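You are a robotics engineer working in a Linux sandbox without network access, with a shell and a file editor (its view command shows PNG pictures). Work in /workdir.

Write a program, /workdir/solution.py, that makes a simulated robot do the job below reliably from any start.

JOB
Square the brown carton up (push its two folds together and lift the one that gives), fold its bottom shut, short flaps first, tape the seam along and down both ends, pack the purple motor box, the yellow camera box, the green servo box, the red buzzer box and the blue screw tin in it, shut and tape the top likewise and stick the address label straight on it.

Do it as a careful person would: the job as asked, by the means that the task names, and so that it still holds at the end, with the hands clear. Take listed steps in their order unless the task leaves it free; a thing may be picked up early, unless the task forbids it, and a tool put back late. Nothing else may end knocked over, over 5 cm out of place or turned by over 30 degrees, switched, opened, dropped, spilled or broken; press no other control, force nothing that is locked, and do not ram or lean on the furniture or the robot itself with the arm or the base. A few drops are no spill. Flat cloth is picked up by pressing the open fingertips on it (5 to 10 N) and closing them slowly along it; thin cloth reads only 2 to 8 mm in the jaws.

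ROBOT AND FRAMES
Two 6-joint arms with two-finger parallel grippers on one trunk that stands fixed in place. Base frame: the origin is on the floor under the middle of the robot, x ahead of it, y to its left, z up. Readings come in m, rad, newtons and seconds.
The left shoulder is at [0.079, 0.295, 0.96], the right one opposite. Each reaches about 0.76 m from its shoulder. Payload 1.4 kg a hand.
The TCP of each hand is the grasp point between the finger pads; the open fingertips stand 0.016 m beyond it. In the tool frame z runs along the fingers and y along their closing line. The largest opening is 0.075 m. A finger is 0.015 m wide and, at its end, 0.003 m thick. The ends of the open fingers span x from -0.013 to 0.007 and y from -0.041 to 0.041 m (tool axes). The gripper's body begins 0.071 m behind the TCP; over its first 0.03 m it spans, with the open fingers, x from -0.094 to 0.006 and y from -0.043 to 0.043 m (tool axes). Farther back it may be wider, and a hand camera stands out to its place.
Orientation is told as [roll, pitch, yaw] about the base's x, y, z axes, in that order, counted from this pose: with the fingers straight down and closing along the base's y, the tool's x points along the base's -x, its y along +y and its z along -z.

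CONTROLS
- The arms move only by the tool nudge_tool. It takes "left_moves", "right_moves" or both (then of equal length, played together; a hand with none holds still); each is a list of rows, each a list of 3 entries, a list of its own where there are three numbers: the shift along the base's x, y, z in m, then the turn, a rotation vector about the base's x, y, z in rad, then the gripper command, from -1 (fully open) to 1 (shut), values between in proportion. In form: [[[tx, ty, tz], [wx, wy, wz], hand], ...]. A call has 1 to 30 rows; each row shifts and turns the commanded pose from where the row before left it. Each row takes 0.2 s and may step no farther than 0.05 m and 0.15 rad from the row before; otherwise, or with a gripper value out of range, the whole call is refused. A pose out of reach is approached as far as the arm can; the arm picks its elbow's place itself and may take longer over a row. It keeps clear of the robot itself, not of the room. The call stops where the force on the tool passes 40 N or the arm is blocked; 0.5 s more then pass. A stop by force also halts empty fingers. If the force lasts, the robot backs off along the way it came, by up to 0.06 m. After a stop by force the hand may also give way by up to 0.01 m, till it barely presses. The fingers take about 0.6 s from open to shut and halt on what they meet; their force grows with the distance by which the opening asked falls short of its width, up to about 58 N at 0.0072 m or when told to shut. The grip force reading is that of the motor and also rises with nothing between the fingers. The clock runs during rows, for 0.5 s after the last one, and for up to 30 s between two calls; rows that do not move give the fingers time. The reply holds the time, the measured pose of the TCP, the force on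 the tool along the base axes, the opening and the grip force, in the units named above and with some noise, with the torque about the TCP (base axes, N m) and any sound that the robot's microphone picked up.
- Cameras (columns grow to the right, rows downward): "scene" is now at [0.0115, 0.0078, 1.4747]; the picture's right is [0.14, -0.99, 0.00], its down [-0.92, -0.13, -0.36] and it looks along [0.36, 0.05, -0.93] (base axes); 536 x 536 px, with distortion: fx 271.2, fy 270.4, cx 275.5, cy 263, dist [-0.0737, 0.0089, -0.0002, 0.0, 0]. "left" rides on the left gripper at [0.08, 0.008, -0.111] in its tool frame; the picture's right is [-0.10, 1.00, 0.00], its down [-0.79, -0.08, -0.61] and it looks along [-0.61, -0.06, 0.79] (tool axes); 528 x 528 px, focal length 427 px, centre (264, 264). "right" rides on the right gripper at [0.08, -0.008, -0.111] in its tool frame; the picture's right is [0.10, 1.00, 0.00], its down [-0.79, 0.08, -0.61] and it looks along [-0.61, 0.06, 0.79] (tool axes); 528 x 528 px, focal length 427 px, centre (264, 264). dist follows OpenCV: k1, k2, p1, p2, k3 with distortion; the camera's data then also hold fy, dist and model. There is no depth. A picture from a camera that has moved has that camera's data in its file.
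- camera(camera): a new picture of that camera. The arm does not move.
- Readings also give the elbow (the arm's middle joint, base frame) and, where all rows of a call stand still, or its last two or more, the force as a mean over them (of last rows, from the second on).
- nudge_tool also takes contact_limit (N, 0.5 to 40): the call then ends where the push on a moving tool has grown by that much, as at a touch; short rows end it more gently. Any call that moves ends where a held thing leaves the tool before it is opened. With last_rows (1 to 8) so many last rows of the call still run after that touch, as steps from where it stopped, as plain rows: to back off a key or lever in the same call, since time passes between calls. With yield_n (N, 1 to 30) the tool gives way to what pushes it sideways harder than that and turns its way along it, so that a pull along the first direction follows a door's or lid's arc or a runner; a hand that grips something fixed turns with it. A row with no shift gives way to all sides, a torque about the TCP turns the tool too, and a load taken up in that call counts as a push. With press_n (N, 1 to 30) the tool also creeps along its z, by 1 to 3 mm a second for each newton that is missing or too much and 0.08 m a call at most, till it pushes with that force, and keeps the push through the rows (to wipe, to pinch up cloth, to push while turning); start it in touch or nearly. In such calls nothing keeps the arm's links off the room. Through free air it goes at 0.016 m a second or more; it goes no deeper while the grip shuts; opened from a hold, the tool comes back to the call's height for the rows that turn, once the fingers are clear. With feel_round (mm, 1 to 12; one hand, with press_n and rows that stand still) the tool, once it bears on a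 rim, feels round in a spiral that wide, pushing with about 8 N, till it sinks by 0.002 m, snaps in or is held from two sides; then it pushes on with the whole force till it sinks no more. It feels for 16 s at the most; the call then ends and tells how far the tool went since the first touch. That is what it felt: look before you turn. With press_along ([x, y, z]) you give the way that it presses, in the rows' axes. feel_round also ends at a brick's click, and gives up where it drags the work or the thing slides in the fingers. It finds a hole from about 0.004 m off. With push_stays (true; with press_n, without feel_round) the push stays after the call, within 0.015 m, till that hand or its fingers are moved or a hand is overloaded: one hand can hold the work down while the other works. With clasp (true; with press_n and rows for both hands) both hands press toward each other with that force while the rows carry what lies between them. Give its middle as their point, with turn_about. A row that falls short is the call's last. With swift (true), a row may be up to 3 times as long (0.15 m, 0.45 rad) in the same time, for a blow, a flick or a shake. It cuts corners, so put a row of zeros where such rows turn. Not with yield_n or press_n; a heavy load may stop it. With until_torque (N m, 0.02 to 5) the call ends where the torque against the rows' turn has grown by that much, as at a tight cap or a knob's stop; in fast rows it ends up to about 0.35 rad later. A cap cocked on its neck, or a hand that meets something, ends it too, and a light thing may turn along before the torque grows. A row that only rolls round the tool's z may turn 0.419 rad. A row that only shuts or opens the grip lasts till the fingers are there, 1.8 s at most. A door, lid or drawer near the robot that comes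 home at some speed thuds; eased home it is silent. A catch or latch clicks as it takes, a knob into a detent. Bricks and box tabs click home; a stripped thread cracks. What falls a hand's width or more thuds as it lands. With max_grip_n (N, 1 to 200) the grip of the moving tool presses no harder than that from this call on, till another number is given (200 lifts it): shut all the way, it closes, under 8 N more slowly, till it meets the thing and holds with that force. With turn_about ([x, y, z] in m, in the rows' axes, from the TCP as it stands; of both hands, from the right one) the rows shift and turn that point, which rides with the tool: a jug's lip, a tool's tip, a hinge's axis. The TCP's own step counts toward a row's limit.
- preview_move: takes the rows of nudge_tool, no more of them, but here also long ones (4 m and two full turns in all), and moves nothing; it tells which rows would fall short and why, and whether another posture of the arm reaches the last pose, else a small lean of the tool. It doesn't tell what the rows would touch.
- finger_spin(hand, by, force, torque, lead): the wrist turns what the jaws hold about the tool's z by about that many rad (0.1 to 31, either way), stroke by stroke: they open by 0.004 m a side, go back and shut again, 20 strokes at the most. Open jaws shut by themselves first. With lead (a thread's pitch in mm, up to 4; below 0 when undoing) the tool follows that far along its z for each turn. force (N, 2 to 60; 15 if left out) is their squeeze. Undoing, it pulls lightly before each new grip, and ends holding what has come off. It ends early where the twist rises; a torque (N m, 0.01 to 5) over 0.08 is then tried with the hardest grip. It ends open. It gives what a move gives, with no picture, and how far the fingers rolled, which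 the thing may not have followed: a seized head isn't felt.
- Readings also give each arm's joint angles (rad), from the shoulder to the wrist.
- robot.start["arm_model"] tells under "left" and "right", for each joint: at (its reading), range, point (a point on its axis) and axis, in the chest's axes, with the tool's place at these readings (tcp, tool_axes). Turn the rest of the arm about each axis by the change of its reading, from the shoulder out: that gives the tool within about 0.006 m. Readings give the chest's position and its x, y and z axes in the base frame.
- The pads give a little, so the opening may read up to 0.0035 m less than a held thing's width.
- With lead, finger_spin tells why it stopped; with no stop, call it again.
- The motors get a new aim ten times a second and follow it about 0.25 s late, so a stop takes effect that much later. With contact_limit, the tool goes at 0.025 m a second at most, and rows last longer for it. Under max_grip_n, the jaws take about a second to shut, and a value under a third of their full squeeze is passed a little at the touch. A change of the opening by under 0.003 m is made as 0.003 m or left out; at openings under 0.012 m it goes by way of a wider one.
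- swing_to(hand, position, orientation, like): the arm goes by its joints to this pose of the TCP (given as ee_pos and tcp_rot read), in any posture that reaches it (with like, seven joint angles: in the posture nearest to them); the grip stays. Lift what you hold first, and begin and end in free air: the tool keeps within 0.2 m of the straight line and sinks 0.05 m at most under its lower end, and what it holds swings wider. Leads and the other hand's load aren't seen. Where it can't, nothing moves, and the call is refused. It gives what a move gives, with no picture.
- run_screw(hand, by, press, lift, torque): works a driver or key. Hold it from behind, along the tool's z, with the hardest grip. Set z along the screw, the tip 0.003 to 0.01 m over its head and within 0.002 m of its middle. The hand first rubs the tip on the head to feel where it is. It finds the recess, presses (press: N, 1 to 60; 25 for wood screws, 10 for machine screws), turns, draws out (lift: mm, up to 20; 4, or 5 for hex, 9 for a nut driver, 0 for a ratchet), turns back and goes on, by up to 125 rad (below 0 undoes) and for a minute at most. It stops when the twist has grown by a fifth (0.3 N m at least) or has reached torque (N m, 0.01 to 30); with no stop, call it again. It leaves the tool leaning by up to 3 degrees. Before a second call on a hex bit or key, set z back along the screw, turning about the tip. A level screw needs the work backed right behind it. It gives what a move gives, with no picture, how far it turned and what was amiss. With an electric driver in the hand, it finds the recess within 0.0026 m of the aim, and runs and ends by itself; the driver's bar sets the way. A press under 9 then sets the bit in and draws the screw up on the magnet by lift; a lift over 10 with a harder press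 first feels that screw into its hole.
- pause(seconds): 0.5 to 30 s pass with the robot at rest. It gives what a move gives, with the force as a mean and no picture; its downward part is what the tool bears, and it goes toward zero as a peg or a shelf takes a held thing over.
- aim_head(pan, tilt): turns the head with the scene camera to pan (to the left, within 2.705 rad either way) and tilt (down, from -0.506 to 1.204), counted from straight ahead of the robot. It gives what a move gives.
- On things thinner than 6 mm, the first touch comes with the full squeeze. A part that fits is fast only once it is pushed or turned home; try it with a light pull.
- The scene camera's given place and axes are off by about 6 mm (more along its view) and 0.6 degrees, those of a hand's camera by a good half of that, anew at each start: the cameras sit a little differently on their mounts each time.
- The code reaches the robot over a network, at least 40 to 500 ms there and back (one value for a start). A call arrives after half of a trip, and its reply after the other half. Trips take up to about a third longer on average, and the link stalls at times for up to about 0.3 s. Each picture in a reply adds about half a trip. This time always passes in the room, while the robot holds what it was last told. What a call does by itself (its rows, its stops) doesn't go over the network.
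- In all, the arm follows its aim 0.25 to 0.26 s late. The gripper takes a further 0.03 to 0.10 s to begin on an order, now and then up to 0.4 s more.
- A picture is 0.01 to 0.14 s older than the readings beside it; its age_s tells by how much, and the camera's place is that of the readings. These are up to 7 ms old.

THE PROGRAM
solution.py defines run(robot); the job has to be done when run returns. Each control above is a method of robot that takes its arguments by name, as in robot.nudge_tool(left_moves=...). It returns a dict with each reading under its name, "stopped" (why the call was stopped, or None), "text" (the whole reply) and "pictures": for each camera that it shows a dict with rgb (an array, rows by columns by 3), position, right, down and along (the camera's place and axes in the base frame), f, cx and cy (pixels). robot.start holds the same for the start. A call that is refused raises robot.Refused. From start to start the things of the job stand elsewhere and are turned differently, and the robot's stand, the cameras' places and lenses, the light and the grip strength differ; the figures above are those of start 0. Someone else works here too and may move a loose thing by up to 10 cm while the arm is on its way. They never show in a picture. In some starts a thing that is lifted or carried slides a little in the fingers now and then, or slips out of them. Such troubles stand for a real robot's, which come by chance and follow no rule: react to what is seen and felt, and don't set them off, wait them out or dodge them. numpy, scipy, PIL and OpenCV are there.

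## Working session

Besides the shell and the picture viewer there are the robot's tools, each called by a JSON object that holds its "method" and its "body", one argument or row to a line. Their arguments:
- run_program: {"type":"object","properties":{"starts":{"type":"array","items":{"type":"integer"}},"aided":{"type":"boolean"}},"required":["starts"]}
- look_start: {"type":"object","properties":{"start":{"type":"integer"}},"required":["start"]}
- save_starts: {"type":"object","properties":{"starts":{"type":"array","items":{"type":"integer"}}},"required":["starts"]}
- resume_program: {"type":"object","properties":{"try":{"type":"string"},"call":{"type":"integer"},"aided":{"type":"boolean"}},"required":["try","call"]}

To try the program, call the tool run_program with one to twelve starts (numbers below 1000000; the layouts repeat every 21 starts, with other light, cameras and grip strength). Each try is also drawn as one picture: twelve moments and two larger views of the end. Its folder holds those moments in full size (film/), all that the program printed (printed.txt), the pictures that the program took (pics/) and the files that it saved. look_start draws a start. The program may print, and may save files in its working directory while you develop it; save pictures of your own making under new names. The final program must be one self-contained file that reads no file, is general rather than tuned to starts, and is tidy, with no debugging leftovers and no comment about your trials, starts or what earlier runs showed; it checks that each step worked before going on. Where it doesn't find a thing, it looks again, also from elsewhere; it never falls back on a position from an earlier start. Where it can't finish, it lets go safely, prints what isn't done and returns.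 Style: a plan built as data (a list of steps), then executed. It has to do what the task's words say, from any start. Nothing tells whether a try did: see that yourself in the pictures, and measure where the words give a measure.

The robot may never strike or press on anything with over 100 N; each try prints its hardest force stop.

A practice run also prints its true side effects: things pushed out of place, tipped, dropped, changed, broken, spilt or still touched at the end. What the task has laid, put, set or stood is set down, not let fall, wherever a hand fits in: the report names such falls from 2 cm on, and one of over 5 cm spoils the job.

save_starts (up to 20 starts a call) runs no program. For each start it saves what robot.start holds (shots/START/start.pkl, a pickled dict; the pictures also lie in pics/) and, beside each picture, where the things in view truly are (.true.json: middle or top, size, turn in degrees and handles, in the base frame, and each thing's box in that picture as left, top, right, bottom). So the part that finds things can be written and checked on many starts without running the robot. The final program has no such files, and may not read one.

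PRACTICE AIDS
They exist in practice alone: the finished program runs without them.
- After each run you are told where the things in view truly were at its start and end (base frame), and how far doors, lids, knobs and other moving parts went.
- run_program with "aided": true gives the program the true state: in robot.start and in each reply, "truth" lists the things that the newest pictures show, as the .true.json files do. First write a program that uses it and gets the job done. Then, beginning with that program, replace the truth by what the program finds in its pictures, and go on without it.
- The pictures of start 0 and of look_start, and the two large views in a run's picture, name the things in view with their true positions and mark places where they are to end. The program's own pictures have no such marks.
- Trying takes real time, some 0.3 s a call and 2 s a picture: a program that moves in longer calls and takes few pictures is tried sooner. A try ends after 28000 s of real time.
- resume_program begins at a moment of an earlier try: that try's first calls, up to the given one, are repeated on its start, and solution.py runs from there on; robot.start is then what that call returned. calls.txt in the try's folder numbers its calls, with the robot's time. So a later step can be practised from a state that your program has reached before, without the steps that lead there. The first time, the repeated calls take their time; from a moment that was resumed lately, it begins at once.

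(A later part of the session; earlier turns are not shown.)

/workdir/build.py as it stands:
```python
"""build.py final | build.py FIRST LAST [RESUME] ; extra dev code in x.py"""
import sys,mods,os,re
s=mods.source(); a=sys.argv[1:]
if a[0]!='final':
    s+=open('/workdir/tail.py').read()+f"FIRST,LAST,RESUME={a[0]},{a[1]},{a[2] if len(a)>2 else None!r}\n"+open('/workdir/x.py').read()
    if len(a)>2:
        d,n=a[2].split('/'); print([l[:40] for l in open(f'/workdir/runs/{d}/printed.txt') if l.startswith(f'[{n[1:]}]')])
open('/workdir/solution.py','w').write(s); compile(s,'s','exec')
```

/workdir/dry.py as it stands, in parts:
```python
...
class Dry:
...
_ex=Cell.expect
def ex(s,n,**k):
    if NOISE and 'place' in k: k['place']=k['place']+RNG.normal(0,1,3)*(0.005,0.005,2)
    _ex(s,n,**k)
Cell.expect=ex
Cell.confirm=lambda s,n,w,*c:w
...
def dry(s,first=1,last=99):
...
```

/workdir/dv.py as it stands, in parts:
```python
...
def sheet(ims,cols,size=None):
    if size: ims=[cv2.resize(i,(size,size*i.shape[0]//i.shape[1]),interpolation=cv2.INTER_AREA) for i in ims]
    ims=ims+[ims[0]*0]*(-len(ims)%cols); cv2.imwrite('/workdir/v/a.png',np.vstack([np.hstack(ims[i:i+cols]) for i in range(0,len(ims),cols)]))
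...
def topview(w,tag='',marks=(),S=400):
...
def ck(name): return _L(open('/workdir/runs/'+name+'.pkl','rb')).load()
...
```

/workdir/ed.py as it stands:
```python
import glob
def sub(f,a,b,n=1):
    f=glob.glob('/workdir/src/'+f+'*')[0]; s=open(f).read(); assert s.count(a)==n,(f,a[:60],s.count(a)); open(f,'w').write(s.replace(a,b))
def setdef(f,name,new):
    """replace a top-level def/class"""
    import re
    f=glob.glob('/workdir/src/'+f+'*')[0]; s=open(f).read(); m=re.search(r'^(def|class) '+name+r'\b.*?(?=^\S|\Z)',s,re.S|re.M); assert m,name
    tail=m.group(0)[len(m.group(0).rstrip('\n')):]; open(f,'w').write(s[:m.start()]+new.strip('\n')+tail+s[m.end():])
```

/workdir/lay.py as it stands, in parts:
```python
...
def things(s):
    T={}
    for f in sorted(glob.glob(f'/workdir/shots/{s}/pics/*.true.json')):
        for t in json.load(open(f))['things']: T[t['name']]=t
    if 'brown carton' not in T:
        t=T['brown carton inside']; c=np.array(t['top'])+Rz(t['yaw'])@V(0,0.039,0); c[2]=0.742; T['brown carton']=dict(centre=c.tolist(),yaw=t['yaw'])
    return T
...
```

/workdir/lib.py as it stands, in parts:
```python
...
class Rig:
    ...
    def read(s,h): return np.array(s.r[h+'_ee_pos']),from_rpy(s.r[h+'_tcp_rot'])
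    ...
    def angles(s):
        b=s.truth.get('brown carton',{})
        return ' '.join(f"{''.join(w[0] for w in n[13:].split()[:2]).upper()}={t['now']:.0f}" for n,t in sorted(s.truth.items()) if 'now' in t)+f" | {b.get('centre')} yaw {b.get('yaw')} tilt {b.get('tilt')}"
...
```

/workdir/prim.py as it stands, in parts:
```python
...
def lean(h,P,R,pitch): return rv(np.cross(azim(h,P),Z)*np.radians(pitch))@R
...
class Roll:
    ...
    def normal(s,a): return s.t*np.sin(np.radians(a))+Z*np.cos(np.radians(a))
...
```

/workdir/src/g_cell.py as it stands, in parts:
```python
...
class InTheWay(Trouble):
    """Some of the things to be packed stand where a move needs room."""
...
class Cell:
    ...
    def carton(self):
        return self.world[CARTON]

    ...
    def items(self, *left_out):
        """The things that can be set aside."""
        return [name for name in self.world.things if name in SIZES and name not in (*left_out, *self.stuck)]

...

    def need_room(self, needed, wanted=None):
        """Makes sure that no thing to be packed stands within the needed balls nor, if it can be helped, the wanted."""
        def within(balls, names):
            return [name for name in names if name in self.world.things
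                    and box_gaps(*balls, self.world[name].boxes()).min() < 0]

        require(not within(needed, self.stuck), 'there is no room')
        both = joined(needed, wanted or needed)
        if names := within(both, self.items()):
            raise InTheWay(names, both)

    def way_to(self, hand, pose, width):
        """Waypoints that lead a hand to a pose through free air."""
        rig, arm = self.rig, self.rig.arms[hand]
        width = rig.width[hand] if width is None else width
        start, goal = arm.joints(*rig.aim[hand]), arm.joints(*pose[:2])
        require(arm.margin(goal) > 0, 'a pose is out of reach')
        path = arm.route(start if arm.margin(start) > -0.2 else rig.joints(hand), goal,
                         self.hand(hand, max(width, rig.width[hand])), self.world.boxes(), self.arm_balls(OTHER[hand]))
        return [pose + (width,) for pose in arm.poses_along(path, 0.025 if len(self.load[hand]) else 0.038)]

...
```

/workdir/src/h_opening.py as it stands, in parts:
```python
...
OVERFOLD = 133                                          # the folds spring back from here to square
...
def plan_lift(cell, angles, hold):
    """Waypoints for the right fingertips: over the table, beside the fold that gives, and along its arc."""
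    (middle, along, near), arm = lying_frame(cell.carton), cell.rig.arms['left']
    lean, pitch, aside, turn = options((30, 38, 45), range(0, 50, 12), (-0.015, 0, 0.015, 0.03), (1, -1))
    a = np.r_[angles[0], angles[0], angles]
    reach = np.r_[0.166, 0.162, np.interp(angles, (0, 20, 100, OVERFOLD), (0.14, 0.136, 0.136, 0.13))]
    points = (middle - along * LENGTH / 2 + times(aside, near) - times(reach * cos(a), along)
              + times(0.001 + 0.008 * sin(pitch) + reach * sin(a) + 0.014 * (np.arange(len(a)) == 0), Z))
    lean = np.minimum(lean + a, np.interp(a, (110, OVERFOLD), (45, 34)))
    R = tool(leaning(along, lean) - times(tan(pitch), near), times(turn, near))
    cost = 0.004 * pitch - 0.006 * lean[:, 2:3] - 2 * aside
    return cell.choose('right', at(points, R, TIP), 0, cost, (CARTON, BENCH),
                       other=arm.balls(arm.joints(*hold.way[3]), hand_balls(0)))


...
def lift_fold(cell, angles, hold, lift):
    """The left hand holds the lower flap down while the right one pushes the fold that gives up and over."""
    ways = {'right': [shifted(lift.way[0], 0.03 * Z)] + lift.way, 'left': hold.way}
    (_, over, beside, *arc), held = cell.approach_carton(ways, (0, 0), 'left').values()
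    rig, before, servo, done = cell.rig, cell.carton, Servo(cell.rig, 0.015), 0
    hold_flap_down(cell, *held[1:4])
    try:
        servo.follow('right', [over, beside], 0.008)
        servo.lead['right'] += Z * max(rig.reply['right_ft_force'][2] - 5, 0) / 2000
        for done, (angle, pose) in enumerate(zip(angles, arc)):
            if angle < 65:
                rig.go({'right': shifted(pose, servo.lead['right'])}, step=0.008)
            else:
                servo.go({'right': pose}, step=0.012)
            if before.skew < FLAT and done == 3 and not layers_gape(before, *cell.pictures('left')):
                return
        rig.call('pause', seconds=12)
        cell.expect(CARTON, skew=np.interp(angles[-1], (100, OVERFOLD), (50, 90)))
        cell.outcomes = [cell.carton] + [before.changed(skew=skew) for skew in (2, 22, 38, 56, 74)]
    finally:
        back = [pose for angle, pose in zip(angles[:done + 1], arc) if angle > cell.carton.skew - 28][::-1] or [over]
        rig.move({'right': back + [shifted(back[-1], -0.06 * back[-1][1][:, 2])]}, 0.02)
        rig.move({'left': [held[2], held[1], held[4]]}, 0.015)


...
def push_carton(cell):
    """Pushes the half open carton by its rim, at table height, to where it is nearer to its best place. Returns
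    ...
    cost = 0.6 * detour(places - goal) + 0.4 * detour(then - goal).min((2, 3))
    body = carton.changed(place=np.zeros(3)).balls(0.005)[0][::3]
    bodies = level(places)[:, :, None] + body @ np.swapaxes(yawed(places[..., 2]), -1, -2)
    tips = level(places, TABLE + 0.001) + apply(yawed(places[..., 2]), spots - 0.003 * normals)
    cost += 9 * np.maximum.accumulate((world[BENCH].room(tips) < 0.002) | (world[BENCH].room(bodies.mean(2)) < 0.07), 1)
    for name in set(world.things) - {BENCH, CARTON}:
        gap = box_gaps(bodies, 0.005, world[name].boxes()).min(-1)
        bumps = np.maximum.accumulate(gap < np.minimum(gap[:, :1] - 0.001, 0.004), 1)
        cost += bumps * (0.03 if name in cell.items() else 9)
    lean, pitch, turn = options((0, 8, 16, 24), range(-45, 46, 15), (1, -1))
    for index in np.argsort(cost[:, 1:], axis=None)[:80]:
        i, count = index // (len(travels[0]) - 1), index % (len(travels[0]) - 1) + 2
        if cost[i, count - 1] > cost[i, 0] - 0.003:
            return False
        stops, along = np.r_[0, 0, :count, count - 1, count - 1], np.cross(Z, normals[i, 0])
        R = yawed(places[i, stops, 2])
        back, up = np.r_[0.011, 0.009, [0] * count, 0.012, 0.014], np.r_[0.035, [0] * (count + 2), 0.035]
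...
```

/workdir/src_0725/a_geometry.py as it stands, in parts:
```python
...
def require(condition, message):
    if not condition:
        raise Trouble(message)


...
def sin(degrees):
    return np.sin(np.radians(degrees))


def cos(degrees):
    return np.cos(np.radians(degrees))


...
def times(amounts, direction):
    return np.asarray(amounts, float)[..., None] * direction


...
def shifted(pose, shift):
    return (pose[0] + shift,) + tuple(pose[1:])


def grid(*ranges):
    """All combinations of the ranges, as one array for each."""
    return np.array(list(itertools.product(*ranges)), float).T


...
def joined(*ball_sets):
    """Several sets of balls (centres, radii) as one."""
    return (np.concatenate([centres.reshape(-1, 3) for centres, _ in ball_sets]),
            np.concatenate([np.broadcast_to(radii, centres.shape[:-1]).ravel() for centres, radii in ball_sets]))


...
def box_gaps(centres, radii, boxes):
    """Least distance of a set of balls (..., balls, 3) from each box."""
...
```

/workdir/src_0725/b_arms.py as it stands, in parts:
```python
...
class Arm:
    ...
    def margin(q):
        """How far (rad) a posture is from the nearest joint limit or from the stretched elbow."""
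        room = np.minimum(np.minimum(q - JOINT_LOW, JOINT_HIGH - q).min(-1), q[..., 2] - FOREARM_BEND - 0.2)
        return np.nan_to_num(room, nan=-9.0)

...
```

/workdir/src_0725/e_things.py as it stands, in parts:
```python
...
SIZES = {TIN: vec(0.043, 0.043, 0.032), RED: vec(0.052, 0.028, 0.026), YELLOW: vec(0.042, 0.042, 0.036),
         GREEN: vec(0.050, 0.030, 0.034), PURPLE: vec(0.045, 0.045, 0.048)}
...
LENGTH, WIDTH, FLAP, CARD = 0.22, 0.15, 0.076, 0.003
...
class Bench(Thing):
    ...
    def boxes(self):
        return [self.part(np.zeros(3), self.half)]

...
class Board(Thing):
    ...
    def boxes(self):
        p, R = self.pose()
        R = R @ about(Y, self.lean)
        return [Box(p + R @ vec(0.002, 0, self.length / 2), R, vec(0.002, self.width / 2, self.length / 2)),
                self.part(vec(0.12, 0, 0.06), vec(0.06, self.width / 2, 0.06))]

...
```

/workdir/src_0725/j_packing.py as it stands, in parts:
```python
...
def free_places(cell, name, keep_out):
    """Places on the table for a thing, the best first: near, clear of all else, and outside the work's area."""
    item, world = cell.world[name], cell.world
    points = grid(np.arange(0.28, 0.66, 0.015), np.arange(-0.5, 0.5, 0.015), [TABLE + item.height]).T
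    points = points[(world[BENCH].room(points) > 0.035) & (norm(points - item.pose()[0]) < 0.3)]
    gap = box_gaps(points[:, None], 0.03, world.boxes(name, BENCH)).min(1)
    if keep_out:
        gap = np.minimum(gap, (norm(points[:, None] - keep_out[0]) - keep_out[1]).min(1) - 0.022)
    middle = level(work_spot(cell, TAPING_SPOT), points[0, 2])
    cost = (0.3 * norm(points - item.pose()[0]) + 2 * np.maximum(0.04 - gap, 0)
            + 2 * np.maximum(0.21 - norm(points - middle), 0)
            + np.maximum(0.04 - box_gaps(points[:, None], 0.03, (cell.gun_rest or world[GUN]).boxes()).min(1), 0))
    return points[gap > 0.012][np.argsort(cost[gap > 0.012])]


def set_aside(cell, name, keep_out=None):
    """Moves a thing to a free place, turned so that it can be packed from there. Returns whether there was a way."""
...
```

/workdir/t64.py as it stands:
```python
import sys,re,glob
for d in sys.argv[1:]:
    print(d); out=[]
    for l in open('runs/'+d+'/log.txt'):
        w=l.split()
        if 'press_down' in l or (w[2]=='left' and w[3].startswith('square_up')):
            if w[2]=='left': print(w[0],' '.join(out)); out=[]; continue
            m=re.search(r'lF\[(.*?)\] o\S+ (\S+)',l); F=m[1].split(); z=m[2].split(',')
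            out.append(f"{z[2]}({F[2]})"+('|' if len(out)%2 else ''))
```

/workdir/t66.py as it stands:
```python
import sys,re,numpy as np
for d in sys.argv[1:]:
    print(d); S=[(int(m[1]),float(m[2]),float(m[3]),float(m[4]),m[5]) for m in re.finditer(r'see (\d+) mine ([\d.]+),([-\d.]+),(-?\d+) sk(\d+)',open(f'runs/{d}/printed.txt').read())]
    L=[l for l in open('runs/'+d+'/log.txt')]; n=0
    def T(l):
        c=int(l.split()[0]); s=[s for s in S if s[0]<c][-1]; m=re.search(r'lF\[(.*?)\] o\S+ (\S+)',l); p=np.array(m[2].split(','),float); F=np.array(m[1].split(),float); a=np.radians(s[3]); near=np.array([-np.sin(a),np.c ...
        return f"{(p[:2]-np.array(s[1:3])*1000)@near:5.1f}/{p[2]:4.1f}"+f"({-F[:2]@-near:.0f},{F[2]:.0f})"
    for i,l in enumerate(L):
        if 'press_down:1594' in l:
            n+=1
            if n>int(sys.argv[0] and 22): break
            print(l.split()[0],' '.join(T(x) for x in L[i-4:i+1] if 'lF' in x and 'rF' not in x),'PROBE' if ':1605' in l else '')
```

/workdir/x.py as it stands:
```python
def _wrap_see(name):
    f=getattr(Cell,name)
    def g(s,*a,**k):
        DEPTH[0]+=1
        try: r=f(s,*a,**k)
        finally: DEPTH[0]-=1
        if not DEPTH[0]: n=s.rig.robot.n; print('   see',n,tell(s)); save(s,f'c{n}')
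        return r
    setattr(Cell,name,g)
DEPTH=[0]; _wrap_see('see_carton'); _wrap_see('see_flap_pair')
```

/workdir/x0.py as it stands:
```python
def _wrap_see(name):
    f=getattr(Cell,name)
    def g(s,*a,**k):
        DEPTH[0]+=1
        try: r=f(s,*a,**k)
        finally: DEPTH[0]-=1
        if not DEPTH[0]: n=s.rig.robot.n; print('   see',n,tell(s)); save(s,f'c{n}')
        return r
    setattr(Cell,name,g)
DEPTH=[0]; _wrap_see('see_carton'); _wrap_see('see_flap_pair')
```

{"method": "run_program", "body": {
  "starts": [49,28,36,75],
  "aided": true
}}

```text
start 49: the program ran to its end; ended at 373 s after 156 calls; force stops 0; side effects: none; picture: runs/101_start49/film.png
truly, at the start (base frame, m): purple motor box middle [0.495, 0.318, 0.764], turned -114.0 degrees; brown carton inside top [0.515, 0.149, 0.818], turned -107.0 degrees; yellow camera box middle [0.535, -0.198, 0.758], turned 83.0 degrees; green servo box middle [0.419, -0.129, 0.757], turned -23.0 degrees; red buzzer box middle [0.475, 0.447, 0.753], turned 17.0 degrees; blue screw tin middle [0.673, -0.146, 0.756], turned -75.0 degrees; address label middle [0.593, 0.375, 0.815], turned -99.0 degrees; red tape gun middle [0.58, -0.314, 0.769], turned 2.0 degrees
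truly, at the end (base frame, m): brown carton middle [0.547, 0.035, 0.742], turned -88.0 degrees; purple motor box middle [0.495, 0.319, 0.764], turned -114.0 degrees; yellow camera box middle [0.535, -0.198, 0.758], turned 83.0 degrees; green servo box middle [0.398, -0.286, 0.757], turned -87.0 degrees; red buzzer box middle [0.475, 0.447, 0.753], turned 17.0 degrees; blue screw tin middle [0.457, -0.257, 0.756], turned -76.0 degrees; address label middle [0.593, 0.375, 0.815], turned -99.0 degrees; brown carton left bottom flap middle [0.463, 0.147, 0.819], turned to 0.3 degrees (shut 90.0, open 0.0); red tape gun middle [0.58, -0.314, 0.769], turned 2.0 degrees; label feeder middle [0.619, 0.371, 0.777], turned -99.0 degrees; brown carton right bottom flap middle [0.471, -0.076, 0.819], turned to -0.0 degrees (shut 90.0, open 0.0); brown carton back bottom flap middle [0.463, 0.039, 0.895], turned to 0.0 degrees (shut 90.0, open 0.0)
truly, parts that move: brown carton left bottom flap turns from 90 (shut) to 0 (open) degrees: 0 at the start, 0 to 0.6 on the way, 0.3 at the end; brown carton front bottom flap turns from 90 (shut) to 0 (open) degrees: 0 at the start, -0.1 to 2.1 on the way, -0 at the end; brown carton left wall turns from 90 (shut) to 0 (open) degrees: 2 at the start, 2 to 109.9 on the way, 92.4 at the end; brown carton back bottom flap turns from 90 (shut) to 0 (open) degrees: 0 at the start, 0 to 0 on the way, 0 at the end; brown carton back wall turns from 90 (shut) to 0 (open) degrees: 178 at the start, 45 to 178 on the way, 87.6 at the end; brown carton right wall turns from 90 (shut) to 0 (open) degrees: 2 at the start, 2 to 135 on the way, 92.4 at the end; brown carton front top flap turns from 90 (shut) to 0 (open) degrees: 0 at the start,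 0 to 0 on the way, 0 at the end; brown carton left top flap turns from 90 (shut) to 0 (open) degrees: 0 at the start, 0 to 0 on the way, 0 at the end
[0] c44 119s cpu21 find the things and ca: mine 0.559,0.135,72 sk2 fl[0 0 0 0] | true [0.553, 0.138] 73 BW178 RW2
   see 45 mine 0.559,0.135,72 sk2 fl[0 0 0 0] | true [0.553, 0.138] 73 
   see 79 mine 0.569,0.148,76 sk45 fl[0 0 0 0] | true [0.564, 0.15] 76 LW45
   T 79 no room because of the yellow camera box and the green servo box and t ['square_up:1785', 'push_carton:1764', 'need_room:1304']
   see 111 mine 0.569,0.148,76 sk45 fl[0 0 0 0] | true [0.564, 0.15] 76 LW45
   see 130 mine 0.552,0.033,92 sk42 fl[0 0 0 0] | true [0.547, 0.035] 92 RW41
   see 156 mine 0.552,0.033,92 sk92 fl[0 0 0 0] | true [0.547, 0.035] 92 LW92
[1] c156 372s cpu17 square the carton up: mine 0.552,0.033,92 sk92 fl[0 0 0 0] | true [0.547, 0.035] 92 LW92

start 28: the program ran to its end; ended at 350 s after 174 calls; force stops 0; side effects: none; picture: runs/101_start28/film.png
truly, at the start (base frame, m): purple motor box middle [0.495, 0.318, 0.764], turned -114.0 degrees; brown carton inside top [0.515, 0.149, 0.818], turned -107.0 degrees; yellow camera box middle [0.535, -0.198, 0.758], turned 83.0 degrees; green servo box middle [0.419, -0.129, 0.757], turned -23.0 degrees; red buzzer box middle [0.475, 0.447, 0.753], turned 17.0 degrees; blue screw tin middle [0.673, -0.146, 0.756], turned -75.0 degrees; address label middle [0.593, 0.375, 0.815], turned -99.0 degrees; red tape gun middle [0.58, -0.314, 0.769], turned 2.0 degrees
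truly, at the end (base frame, m): brown carton middle [0.545, 0.037, 0.742], turned -88.0 degrees; purple motor box middle [0.495, 0.319, 0.764], turned -113.0 degrees; yellow camera box middle [0.385, -0.362, 0.758], turned 79.0 degrees; green servo box middle [0.387, -0.256, 0.757], turned -82.0 degrees; red buzzer box middle [0.475, 0.447, 0.753], turned 17.0 degrees; blue screw tin middle [0.468, -0.257, 0.756], turned -76.0 degrees; address label middle [0.593, 0.375, 0.815], turned -99.0 degrees; brown carton left bottom flap middle [0.461, 0.149, 0.819], turned to 0.5 degrees (shut 90.0, open 0.0); label feeder middle [0.619, 0.371, 0.777], turned -99.0 degrees; red tape gun middle [0.58, -0.314, 0.769], turned 2.0 degrees; brown carton back bottom flap middle [0.461, 0.041, 0.895], turned to 0.0 degrees (shut 90.0, open 0.0); brown carton right bottom flap middle [0.469, -0.074, 0.819], turned to -0.0 degrees (shut 90.0, open 0.0)
truly, parts that move: brown carton left bottom flap turns from 90 (shut) to 0 (open) degrees: 0 at the start, 0 to 0.5 on the way, 0.5 at the end; brown carton front bottom flap turns from 90 (shut) to 0 (open) degrees: 0 at the start, -0.1 to 1.5 on the way, -0 at the end; brown carton left wall turns from 90 (shut) to 0 (open) degrees: 2 at the start, 2 to 135 on the way, 92.5 at the end; brown carton back bottom flap turns from 90 (shut) to 0 (open) degrees: 0 at the start, 0 to 0 on the way, 0 at the end; brown carton back wall turns from 90 (shut) to 0 (open) degrees: 178 at the start, 45 to 178 on the way, 87.5 at the end; brown carton right wall turns from 90 (shut) to 0 (open) degrees: 2 at the start, 2 to 135 on the way, 92.5 at the end; brown carton back top flap turns from 90 (shut) to 0 (open) degrees: 0 at the start, 0 to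 0 on the way, 0 at the end; brown carton right top flap turns from 90 (shut) to 0 (open) degrees: -0 at the start, -0 to -0 on the way, -0 at the end
[0] c46 116s cpu21 find the things and ca: mine 0.552,0.135,73 sk2 fl[0 0 0 0] | true [0.553, 0.138] 73 BW178 LW2
   see 47 mine 0.552,0.135,73 sk2 fl[0 0 0 0] | true [0.553, 0.138] 73 
   see 81 mine 0.562,0.147,75 sk46 fl[0 0 0 0] | true [0.563, 0.15] 75 LW46
   T 81 no room because of the yellow camera box and the green servo box and t ['square_up:1785', 'push_carton:1764', 'need_room:1304']
   see 129 mine 0.562,0.147,75 sk46 fl[0 0 0 0] | true [0.563, 0.15] 75 LW46
   see 148 mine 0.544,0.035,92 sk42 fl[0 0 0 0] | true [0.545, 0.037] 92 RW42
   see 174 mine 0.544,0.035,92 sk93 fl[0 0 0 0] | true [0.545, 0.037] 92 
[1] c174 350s cpu18 square the carton up: mine 0.544,0.035,92 sk93 fl[0 0 0 0] | true [0.545, 0.037] 92

start 36: the program ran to its end; ended at 354 s after 178 calls; force stops 0; side effects: none; picture: runs/101_start36/film.png
truly, at the start (base frame, m): brown carton middle [0.462, 0.116, 0.742], turned -99.0 degrees; purple motor box middle [0.362, 0.415, 0.764], turned -114.0 degrees; brown carton inside top [0.423, 0.122, 0.818], turned -99.0 degrees; yellow camera box middle [0.45, -0.195, 0.758], turned -102.0 degrees; green servo box middle [0.354, -0.178, 0.757], turned -127.0 degrees; red buzzer box middle [0.383, 0.304, 0.753], turned -80.0 degrees; blue screw tin middle [0.655, -0.151, 0.756], turned 81.0 degrees; address label middle [0.501, 0.329, 0.815], turned -80.0 degrees; brown carton left bottom flap middle [0.389, 0.163, 0.748], turned to 0.0 degrees (shut 90.0, open 0.0); brown carton front bottom flap middle [0.379, 0.129, 0.742], turned to 0.0 degrees (shut 90.0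, open 0.0); brown carton left wall middle [0.468, 0.15, 0.748], turned to 2.0 degrees (shut 90.0, open 0.0); brown carton back bottom flap middle [0.355, -0.019, 0.751], turned to 0.0 degrees (shut 90.0, open 0.0); label feeder middle [0.527, 0.333, 0.777], turned -80.0 degrees; brown carton back wall middle [0.438, -0.032, 0.751], turned to 178.0 degrees (shut 90.0, open 0.0); brown carton left top flap middle [0.547, 0.137, 0.748], turned to 0.0 degrees (shut 90.0, open 0.0); brown carton front top flap middle [0.545, 0.102, 0.742], turned to 0.0 degrees (shut 90.0, open 0.0)
truly, at the end (base frame, m): brown carton middle [0.466, 0.047, 0.742], turned -79.0 degrees; purple motor box middle [0.362, 0.415, 0.764], turned -114.0 degrees; yellow camera box middle [0.344, -0.27, 0.758], turned -84.0 degrees; green servo box middle [0.431, -0.255, 0.757], turned -83.0 degrees; red buzzer box middle [0.383, 0.304, 0.753], turned -80.0 degrees; blue screw tin middle [0.658, -0.192, 0.756], turned 72.0 degrees; address label middle [0.501, 0.329, 0.815], turned -80.0 degrees; label feeder middle [0.527, 0.333, 0.777], turned -80.0 degrees; brown carton left bottom flap middle [0.365, 0.144, 0.819], turned to 0.4 degrees (shut 90.0, open 0.0); brown carton left wall middle [0.444, 0.16, 0.819], turned to 92.6 degrees (shut 90.0, open 0.0); red tape gun middle [0.538, -0.309, 0.769], turned 2.0 degrees; brown carton left top flap middle [0.522, 0.175, 0.819], turned to 0.0 degrees (shut 90.0, open 0.0); brown carton right bottom flap middle [0.408, -0.075, 0.819], turned to -0.0 degrees (shut 90.0, open 0.0); brown carton back bottom flap middle [0.382, 0.037, 0.895], turned to 0.0 degrees (shut 90.0, open 0.0); brown carton back wall middle [0.465, 0.053, 0.895], turned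 to 87.4 degrees (shut 90.0, open 0.0); brown carton back top flap middle [0.547, 0.07, 0.895], turned to 0.0 degrees (shut 90.0, open 0.0)
truly, parts that move: brown carton left bottom flap turns from 90 (shut) to 0 (open) degrees: 0 at the start, 0 to 0.5 on the way, 0.4 at the end; brown carton front bottom flap turns from 90 (shut) to 0 (open) degrees: 0 at the start, 0 to 1.2 on the way, -0 at the end; brown carton left wall turns from 90 (shut) to 0 (open) degrees: 2 at the start, 2 to 135 on the way, 92.6 at the end; brown carton back bottom flap turns from 90 (shut) to 0 (open) degrees: 0 at the start, 0 to 0 on the way, 0 at the end; brown carton back wall turns from 90 (shut) to 0 (open) degrees: 178 at the start, 45 to 178 on the way, 87.4 at the end; brown carton left top flap turns from 90 (shut) to 0 (open) degrees: 0 at the start, 0 to 0 on the way, 0 at the end; brown carton front top flap turns from 90 (shut) to 0 (open) degrees: 0 at the start, 0 to 0 on the way, 0 at the end; brown carton back top flap turns from 90 (shut) to 0 (open) degrees: 0 at the start, 0 to 0 on the way, 0 at the end
[0] c47 115s cpu20 find the things and ca: mine 0.465,0.110,80 sk2 fl[0 0 0 0] | true [0.462, 0.116] 81 BW178 LW2
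   see 48 mine 0.464,0.111,80 sk2 fl[0 0 0 0] | true [0.462, 0.116] 81 LW2
   T 48 no room because of the yellow camera box ['square_up:1782', 'plan_opening:1586']
   see 64 mine 0.464,0.111,80 sk2 fl[0 0 0 0] | true [0.462, 0.116] 81 LW2
   see 98 mine 0.475,0.119,81 sk49 fl[0 0 0 0] | true [0.472, 0.125] 81 LW48
   T 98 no room because of the green servo box and the blue screw tin ['square_up:1785', 'push_carton:1764', 'need_room:1304']
   T 101 the blue screw tin is not where it was ['set_aside:2226', 'pick:2140', 'confirm:1421']
square the carton up: the blue screw tin is not where it was
   see 136 mine 0.475,0.119,81 sk49 fl[0 0 0 0] | true [0.472, 0.125] 81 LW48
   see 152 mine 0.467,0.041,101 sk43 fl[0 0 0 0] | true [0.465, 0.047] 101 BW138 RW42 LW42
   see 178 mine 0.468,0.041,101 sk93 fl[0 0 0 0] | true [0.466, 0.047] 101 BW87 LW93
[1] c178 354s cpu22 square the carton up: mine 0.468,0.041,101 sk93 fl[0 0 0 0] | true [0.466, 0.047] 101 BW87 LW93

start 75: the program ran to its end; ended at 260 s after 123 calls; force stops 0; side effects: none; picture: runs/101_start75/film.png
truly, at the start (base frame, m): purple motor box middle [0.356, 0.278, 0.764], turned -124.0 degrees; brown carton inside top [0.487, 0.09, 0.818], turned -106.0 degrees; yellow camera box middle [0.52, -0.235, 0.758], turned 94.0 degrees; green servo box middle [0.432, -0.234, 0.757], turned -44.0 degrees; red buzzer box middle [0.446, 0.289, 0.753], turned 76.0 degrees; blue screw tin middle [0.642, -0.186, 0.756], turned -22.0 degrees; address label middle [0.551, 0.281, 0.815], turned -85.0 degrees; brown carton back bottom flap middle [0.404, -0.043, 0.751], turned to 0.0 degrees (shut 90.0, open 0.0); brown carton back wall middle [0.485, -0.065, 0.751], turned to 178.0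 degrees (shut 90.0, open 0.0); brown carton left bottom flap middle [0.457, 0.135, 0.748], turned to 0.0 degrees (shut 90.0, open 0.0); brown carton front bottom flap middle [0.444, 0.102, 0.742], turned to 0.0 degrees (shut 90.0, open 0.0); brown carton back top flap middle [0.566, -0.087, 0.751], turned to 0.0 degrees (shut 90.0, open 0.0); brown carton left wall middle [0.534, 0.113, 0.748], turned to 2.0 degrees (shut 90.0, open 0.0); label feeder middle [0.577, 0.283, 0.777], turned -85.0 degrees; brown carton front top flap middle [0.606, 0.057, 0.742], turned to 0.0 degrees (shut 90.0, open 0.0); brown carton left top flap middle [0.611, 0.092, 0.748], turned to 0.0 degrees (shut 90.0, open 0.0)
truly, at the end (base frame, m): brown carton middle [0.523, 0.065, 0.742], turned -90.0 degrees; purple motor box middle [0.356, 0.278, 0.764], turned -124.0 degrees; brown carton inside top [0.484, 0.065, 0.818], turned -90.0 degrees; yellow camera box middle [0.444, -0.314, 0.758], turned 87.0 degrees; green servo box middle [0.356, -0.3, 0.757], turned -90.0 degrees; red buzzer box middle [0.446, 0.289, 0.753], turned 76.0 degrees; blue screw tin middle [0.642, -0.186, 0.756], turned -22.0 degrees; address label middle [0.551, 0.281, 0.815], turned -85.0 degrees; red tape gun middle [0.525, -0.348, 0.769], turned 3.0 degrees; label feeder middle [0.577, 0.283, 0.777], turned -85.0 degrees; brown carton right bottom flap middle [0.443, -0.107, 0.785], turned to -0.0 degrees (shut 90.0, open 0.0); brown carton left bottom flap middle [0.444, 0.114, 0.787], turned to 1.6 degrees (shut 90.0, open 0.0); brown carton back bottom flap middle [0.439, -0.058, 0.831], turned to 0.0 degrees (shut 90.0, open 0.0); brown carton right wall middle [0.523, -0.108, 0.785], turned to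 34.7 degrees (shut 90.0, open 0.0)
truly, parts that move: brown carton back bottom flap turns from 90 (shut) to 0 (open) degrees: 0 at the start, 0 to 0 on the way, 0 at the end; brown carton back wall turns from 90 (shut) to 0 (open) degrees: 178 at the start, 90.7 to 178 on the way, 145.3 at the end; brown carton left bottom flap turns from 90 (shut) to 0 (open) degrees: 0 at the start, 0 to 1.6 on the way, 1.6 at the end; brown carton front bottom flap turns from 90 (shut) to 0 (open) degrees: 0 at the start, -0.1 to 0.8 on the way, 0 at the end; brown carton back top flap turns from 90 (shut) to 0 (open) degrees: 0 at the start, 0 to 0 on the way, 0 at the end; brown carton left wall turns from 90 (shut) to 0 (open) degrees: 2 at the start, 2 to 89.3 on the way, 34.7 at the end; brown carton front top flap turns from 90 (shut) to 0 (open) degrees: 0 at the start, 0 to 0 on the way, 0 at the end; brown carton left top flap turns from 90 (shut) to 0 (open) degrees: 0 at the start, 0 to 0 on the way, 0 at the end
[0] c45 110s cpu22 find the things and ca: mine 0.531,0.073,74 sk2 fl[0 0 0 0] | true [0.525, 0.079] 74 BW178 LW2
   see 46 mine 0.531,0.073,74 sk2 fl[0 0 0 0] | true [0.525, 0.079] 74 
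   see 79 mine 0.544,0.082,76 sk38 fl[0 0 0 0] | true [0.538, 0.088] 76 LW38
   T 79 no room because of the blue screw tin ['square_up:1785', 'push_carton:1764', 'need_room:1304']
   see 79 mine 0.544,0.082,76 sk38 fl[0 0 0 0] | true [0.538, 0.088] 76 LW38
   see 91 mine 0.529,0.059,89 sk35 fl[0 0 0 0] | true [0.523, 0.065] 90 RW35 LB2
   T 91 no room because of the yellow camera box and the green servo box and t ['square_up:1785', 'push_carton:1764', 'need_room:1304']
   see 123 mine 0.529,0.059,89 sk35 fl[0 0 0 0] | true [0.523, 0.065] 90 RW35 LB2
   T 123 there is no room ['square_up:1785', 'push_carton:1764', 'need_room:1301']
square the carton up: there is no room
   see 123 mine 0.529,0.059,89 sk35 fl[0 0 0 0] | true [0.523, 0.065] 90 RW35 LB2
   T 123 there is no room ['square_up:1785', 'push_carton:1764', 'need_room:1301']
square the carton up: there is no room
   see 123 mine 0.529,0.059,89 sk35 fl[0 0 0 0] | true [0.523, 0.065] 90 RW35 LB2
   T 123 there is no room ['square_up:1785', 'push_carton:1764', 'need_room:1301']
square the carton up: there is no room
   see 123 mine 0.529,0.059,89 sk35 fl[0 0 0 0] | true [0.523, 0.065] 90 RW35 LB2
   T 123 there is no room ['square_up:1785', 'push_carton:1764', 'need_room:1301']
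square the carton up: there is no room
[1] c123 260s cpu20 square the carton up: mine 0.529,0.059,89 sk35 fl[0 0 0 0] | true [0.523, 0.065] 90 RW35 LB2
FAILED there is no room
```

```bash
cd /workdir; python t64.py 101_start49 101_start28 101_start36 101_start75; sed -i 's/press_down:1594/press_down:1596/; s/:1605/:1609/' t66.py; grep -m3 press_down runs/101_start49/log.txt | cut -c1-80; cat > t69.py <<'E'
from dry import *
import dry
cell,n,T=ck('101_start75/fail'); print(cell.stuck,{k:t.place.round(3) for k,t in cell.world.things.items()})
r=Dry(); c=Cell(r); r.cell=c; c.world=cell.world; c.padding=0; dry.LOG=[]; dry.V=True
ims=[topview(c.world,'now')]
try: push_carton(c)
except InTheWay as e:
    print(e); ims.append(topview(c.world,'swept',e.swept[0][::5]))
    for name in e.names:
        print(name,len(free_places(c,name,e.swept)),len(free_places(c,name,None)))
        try: print(set_aside(c,name,e.swept))
        except Trouble as f: print(f)
print(dry.LOG); sheet(ims,2)
E
python t69.py
```

```text
101_start49
67 8.9(6) 7.5(12)| 0.3(8) -0.2(4)|
101_start28
69 7.8(5) 6.4(8)| -1.3(8) -1.4(2)|
101_start36
86 8.7(5) 7.7(1)| 0.2(10) -0.4(4)|
101_start75
68 9.0(7) 7.6(11)| 0.7(10) 0.5(8)|
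51 146 5 hold_flap_down:1610/press_down:1594 lF[-4  2  6] o0.0 457.2,151.2,8.9  
52 149 9 hold_flap_down:1610/press_down:1596 lF[-5  2 12] o0.0 456.9,150.3,7.5  
59 161 6 hold_flap_down:1619/press_down:1594 lF[-5  3  8] o0.0 456.8,152.5,0.3  
{'blue screw tin'} {'table': array([ 0.623, -0.017, -0.501]), 'board': array([ 0.724, -0.031,  2.425]), 'brown carton': array([ 0.529,  0.059, 89.43 ]), 'tape gun': array([  0.527,  -0.353, 362.247]), 'label feeder': array([  0.558,   0.275, 184.49 ]), 'purple motor box': array([  0.363,   0.273, 142.544]), 'blue screw tin': array([  0.646,  -0.192, 268.273]), 'red buzzer box': array([ 0.453,  0.284, 75.553]), 'green servo box': array([ 0.358, -0.304, 88.127]), 'yellow camera box': array([ 0.446, -0.32 , 86.259])}
no room because of the blue screw tin
blue screw tin 1 156
False
[]
```

View /workdir/v/a.png

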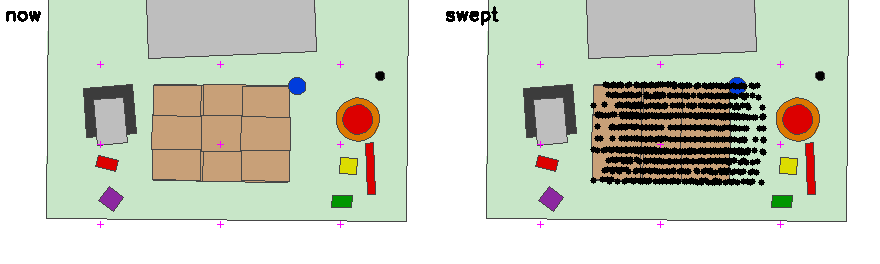

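```bash
cd /workdir && python - <<'E'
from ed import *
sub('j',"grid(np.arange(0.28, 0.66, 0.015), np.arange(-0.5, 0.5, 0.015)","grid(np.arange(0.28, 0.71, 0.015), np.arange(-0.5, 0.5, 0.015)")
sub('h',"cost += bumps * (0.03 if name in cell.items() else 9)","cost += bumps * (0.03 + 0.01 * (name in cell.stuck) if name in SIZES else 9)")
sub('g','''        """Makes sure that no thing to be packed stands within the needed balls nor, if it can be helped, the wanted."""
        def within(balls, names):
            return [name for name in names if name in self.world.things
                    and box_gaps(*balls, self.world[name].boxes()).min() < 0]

        require(not within(needed, self.stuck), 'there is no room')
        both = joined(needed, wanted or needed)
        if names := within(both, self.items()):
            raise InTheWay(names, both)
''','''        """Makes sure that no thing that can be set aside stands within some sets of balls."""
        balls = joined(*ball_sets)
        if names := [name for name in self.items() if box_gaps(*balls, self.world[name].boxes()).min() < 0]:
            raise InTheWay(names, balls)
''')
sub('g',"def need_room(self, needed, wanted=None):","def need_room(self, *ball_sets):")
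s=open('dry.py').read()
s=s.replace("    _ex(s,n,**k)\n","    if NOISE and 'skew' in k and k['skew']<80: k['skew']+=RNG.uniform(-8,3); k['place']=s.carton.place+(0.011,0.01,2)+RNG.normal(0,1,3)*(0.003,0.003,1)\n    elif NOISE and 'place' in k and s.carton.lying and s.carton.skew>20: k['skew']=s.carton.skew-RNG.uniform(2,6)\n    _ex(s,n,**k)\n")
open('dry.py','w').write(s)
E
python t69.py; (for n in 1 2; do NOISE=$n LAST=3 timeout 280 python dry.py > d$n.txt 2>&1 & done; wait); cat d1.txt d2.txt | cut -c1-260
```

```text
{'blue screw tin'} {'table': array([ 0.623, -0.017, -0.501]), 'board': array([ 0.724, -0.031,  2.425]), 'brown carton': array([ 0.529,  0.059, 89.43 ]), 'tape gun': array([  0.527,  -0.353, 362.247]), 'label feeder': array([  0.558,   0.275, 184.49 ]), 'purple motor box': array([  0.363,   0.273, 142.544]), 'blue screw tin': array([  0.646,  -0.192, 268.273]), 'red buzzer box': array([ 0.453,  0.284, 75.553]), 'green servo box': array([ 0.358, -0.304, 88.127]), 'yellow camera box': array([ 0.446, -0.32 , 86.259])}
no room because of the blue screw tin
blue screw tin 7 188
False
[]
0 323s/16s [1] aside blue 0.04, aside green 0.11, push 0.50,0.11,87, aside green 0.08, aside blue 0.04, push 0.49,0.03,84 [2] aside yellow 0.12
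1 253s/9s [1] aside yellow 0.06, aside blue 0.10, aside green 0.04, push 0.54,0.04,102
2 248s/9s [1] aside yellow 0.09, aside yellow 0.28, STUCK green 0.00, STUCK blue 0.00, push 0.50,0.03,80
3 173s/4s [1] aside yellow 0.13, aside blue 0.12, aside green 0.22, push 0.55,0.01,91, <a pose is out of reach> FAIL @square_up:1778/lift_fold:1637/approach_carton:1427/travel_both:1316
4 276s/10s [1] aside blue 0.05, slide 0.48,0.12,92, aside green 0.08, aside yellow 0.26, push 0.50,0.03,93
5 270s/7s [1] aside blue 0.09, aside blue 0.06, aside green 0.09, aside yellow 0.05, push 0.56,0.05,93
6 266s/7s [1] aside blue 0.06, aside green 0.26, aside yellow 0.03, push 0.52,0.05,88
7 258s/7s [1] aside blue 0.04, aside green 0.13, aside yellow 0.08, push 0.53,0.03,91
8 243s/8s [1] aside yellow 0.08, aside blue 0.12, push 0.47,-0.05,96
9 270s/11s [1] aside blue 0.07, aside green 0.12, aside yellow 0.04, aside purple 0.05
10 221s/9s [1] aside yellow 0.07, push 0.51,-0.03,102
11 133s/4s 
12 267s/15s [1] STUCK blue 0.00, push 0.53,0.06,89, aside yellow 0.18, STUCK blue 0.00, aside green 0.07, push 0.53,-0.03,90
13 319s/14s [1] aside blue 0.21, aside green 0.13, aside yellow 0.15, aside purple 0.05, slide 0.44,0.10,90, push 0.46,0.02,89
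14 277s/12s [1] aside blue 0.07, push 0.54,0.15,100, aside yellow 0.07, aside blue 0.06, push 0.55,0.10,94
15 269s/13s [1] aside yellow 0.09, aside blue 0.05, aside green 0.29, push 0.46,0.04,97
16 153s/5s [1] aside blue 0.15
17 240s/8s [1] aside yellow 0.08, aside blue 0.10, push 0.51,0.01,92
18 265s/10s [1] aside blue 0.07, aside yellow 0.10, aside green 0.06, push 0.47,0.00,92
19 264s/8s [1] aside blue 0.10, aside yellow 0.12, slide 0.48,0.01,88, push 0.50,-0.05,91
20 263s/9s [1] aside yellow 0.06, aside blue 0.14, aside green 0.07, push 0.53,-0.00,104
0 303s/15s [1] aside blue 0.04, aside green 0.14, push 0.50,0.12,86, aside blue 0.05, push 0.49,0.03,87 [2] aside yellow 0.13
1 231s/8s [1] aside blue 0.10, aside yellow 0.04, push 0.54,0.06,105
2 271s/10s [1] aside yellow 0.10, aside yellow 0.30, aside blue 0.22, push 0.49,0.04,84
3 253s/7s [1] aside yellow 0.13, aside green 0.11, aside blue 0.08, push 0.52,0.01,97
4 163s/7s [1] aside blue 0.06, slide 0.47,0.12,89
5 270s/7s [1] aside blue 0.09, aside blue 0.09, aside green 0.09, aside yellow 0.05, push 0.55,0.04,98
6 267s/7s [1] aside blue 0.06, aside green 0.26, aside yellow 0.03, push 0.52,0.03,91
7 257s/7s [1] aside blue 0.26, aside green 0.20, aside yellow 0.04, push 0.54,0.03,89
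8 249s/10s [1] aside yellow 0.08, aside blue 0.10, push 0.49,-0.04,104
9 245s/10s [1] aside blue 0.10, aside green 0.15, push 0.49,0.10,100
10 239s/11s [1] aside yellow 0.08, push 0.52,-0.04,109, STUCK blue 0.00, push 0.55,-0.07,90
11 133s/4s 
12 348s/13s [1] aside blue 0.05, aside blue 0.07, aside yellow 0.17, aside green 0.09, push 0.52,0.06,87, aside green 0.23, aside blue 0.04, push 0.51,-0.02,89
13 315s/12s [1] aside blue 0.21, aside green 0.13, aside yellow 0.15, aside purple 0.05, slide 0.44,0.08,92, push 0.46,0.02,86
14 287s/12s [1] aside blue 0.11, aside yellow 0.07, aside purple 0.03, aside purple 0.16, push 0.53,0.09,97
15 247s/11s [1] aside yellow 0.09, aside green 0.29, push 0.47,0.03,96
16 154s/5s [1] aside blue 0.14
17 242s/8s [1] aside yellow 0.08, aside blue 0.12, push 0.52,-0.00,92
18 238s/12s [1] aside blue 0.07, push 0.48,0.00,104
19 277s/10s [1] aside blue 0.10, aside yellow 0.10, slide 0.48,0.01,89, push 0.49,-0.01,91, push 0.49,-0.04,91
20 264s/10s [1] aside yellow 0.06, aside blue 0.15, aside green 0.07, push 0.53,-0.00,103
```

```bash
cd /workdir && python - <<'E'
from ed import *
sub('h','''    a = np.r_[angles[0], angles[0], angles]
    reach = np.r_[0.166, 0.162, np.interp(angles, (0, 20, 100, OVERFOLD), (0.14, 0.136, 0.136, 0.13))]
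    points = (middle - along * LENGTH / 2 + times(aside, near) - times(reach * cos(a), along)
              + times(0.001 + 0.008 * sin(pitch) + reach * sin(a) + 0.014 * (np.arange(len(a)) == 0), Z))
''','''    a, up = np.r_[[angles[0]] * 3, angles], np.r_[0.035, 0.014, 0, 0 * angles]
    reach = np.r_[0.166, 0.166, 0.162, np.interp(angles, (0, 20, 100, OVERFOLD), (0.14, 0.136, 0.136, 0.13))]
    points = (middle - along * LENGTH / 2 + times(aside, near) - times(reach * cos(a), along)
              + times(0.001 + 0.008 * sin(pitch) + reach * sin(a) + up, Z))
''')
sub('h',"0.006 * lean[:, 2:3]","0.006 * lean[:, 3:4]")
sub('h',"Waypoints for the right fingertips: over the table, beside","Waypoints for the right fingertips: high and low over the table, beside")
sub('h',"ways = {'right': [shifted(lift.way[0], 0.03 * Z)] + lift.way, 'left': hold.way}","ways = {'right': lift.way, 'left': hold.way}")
sub('g',"require(arm.margin(goal) > 0, 'a pose is out of reach')","require(arm.margin(goal) > -0.03, 'a pose is out of reach')")
E
(NOISE=1 timeout 280 python dry.py 3 12 10 > d1.txt 2>&1 & NOISE=3 timeout 280 python dry.py 18 20 2 > d2.txt 2>&1; wait); cat d1.txt d2.txt | cut -c1-260; cp x0.py x.py; python build.py 0 23
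nohup sh -c 'for n in 4 5 6; do NOISE=$n nice python dry.py > e$n.txt 2>&1; done' > /dev/null 2>&1 &
```

```text
3 1090s/27s [1] aside yellow 0.13, aside blue 0.12, aside green 0.21, push 0.54,0.01,85
12 681s/39s [1] aside blue 0.05, push 0.52,0.06,91, aside blue 0.06, aside yellow 0.17, aside green 0.07, push 0.52,-0.02,89 [12] STUCK blue 0.00, aside red 0.06, aside purple 0.04, STUCK blue 0.00, STUCK blue 0.00, <the blue screw tin cannot be taken> FAIL @p
10 1076s/30s [1] aside blue 0.12, aside yellow 0.12, push 0.52,-0.05,94
18 1053s/32s [1] aside blue 0.05, push 0.48,0.02,110
20 1130s/30s [1] aside yellow 0.05, aside blue 0.15, aside green 0.05, push 0.53,-0.01,93 [13] aside red 0.03 [15] plan_descent:r m0.07
2 1081s/29s [1] aside yellow 0.21, aside blue 0.22, push 0.48,0.04,86
```

```bash
cd /workdir; ls; grep FAIL e4.txt e5.txt e6.txt; tail -n 3 e4.txt e5.txt e6.txt; ps aux | grep dry.py | head
```

```text
__pycache__
ba.py
build.py
cal0.py
collect.py
d1.txt
d2.txt
dry.py
dv.py
e1.py
e2.py
e3.py
e4.py
e4.txt
e5.py
e6.py
ed.py
kin0.py
last.sh
lay.py
lib.py
mods.py
mont.py
ov.py
pics
plan.py
pnp.py
prim.py
pv.py
rep.sh
runs
see.py
shots
solution.py
src
src_0300
src_0420
src_0500
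src_0525
src_0630
src_0725
start0
t.py
t1.py
t10.py
t11.py
t12.py
t13.py
t14.py
t15.py
t16.py
t17.py
t18.py
t19.py
t2.py
t20.py
t21.py
t22.py
t23.py
t24.py
t25.py
t26.py
t27.py
t28.py
t29.py
t3.py
t30.py
t31.py
t32.py
t33.py
t34.py
t35.py
t36.py
t37.py
t4.py
t40.py
t41.py
t42.py
t43.py
t44.py
t45.py
t46.py
t47.py
t48.py
t49.py
t5.py
t50.py
t51.py
t52.py
t53.py
t54.py
t55.py
t56.py
t57.py
t58.py
t59.py
t6.py
t60.py
t61.py
t62.py
t63.py
t64.py
t65.py
t66.py
t67.py
t68.py
t69.py
t7.py
t8.py
t9.py
tail.py
v
x.py
x0.py
==> e4.txt <==
agent    14780  0.0  0.1   5260  4184 ?        S    09:11   0:00 sh -c for n in 4 5 6; do NOISE=$n nice python dry.py > e$n.txt 2>&1; done
agent    14804  0.0  0.0   4320  2648 ?        S    09:12   0:00 grep dry.pygrep: e5.txt: No such file or directory
grep: e6.txt: No such file or directory
tail: cannot open 'e5.txt' for reading: No such file or directory
tail: cannot open 'e6.txt' for reading: No such file or directory
```

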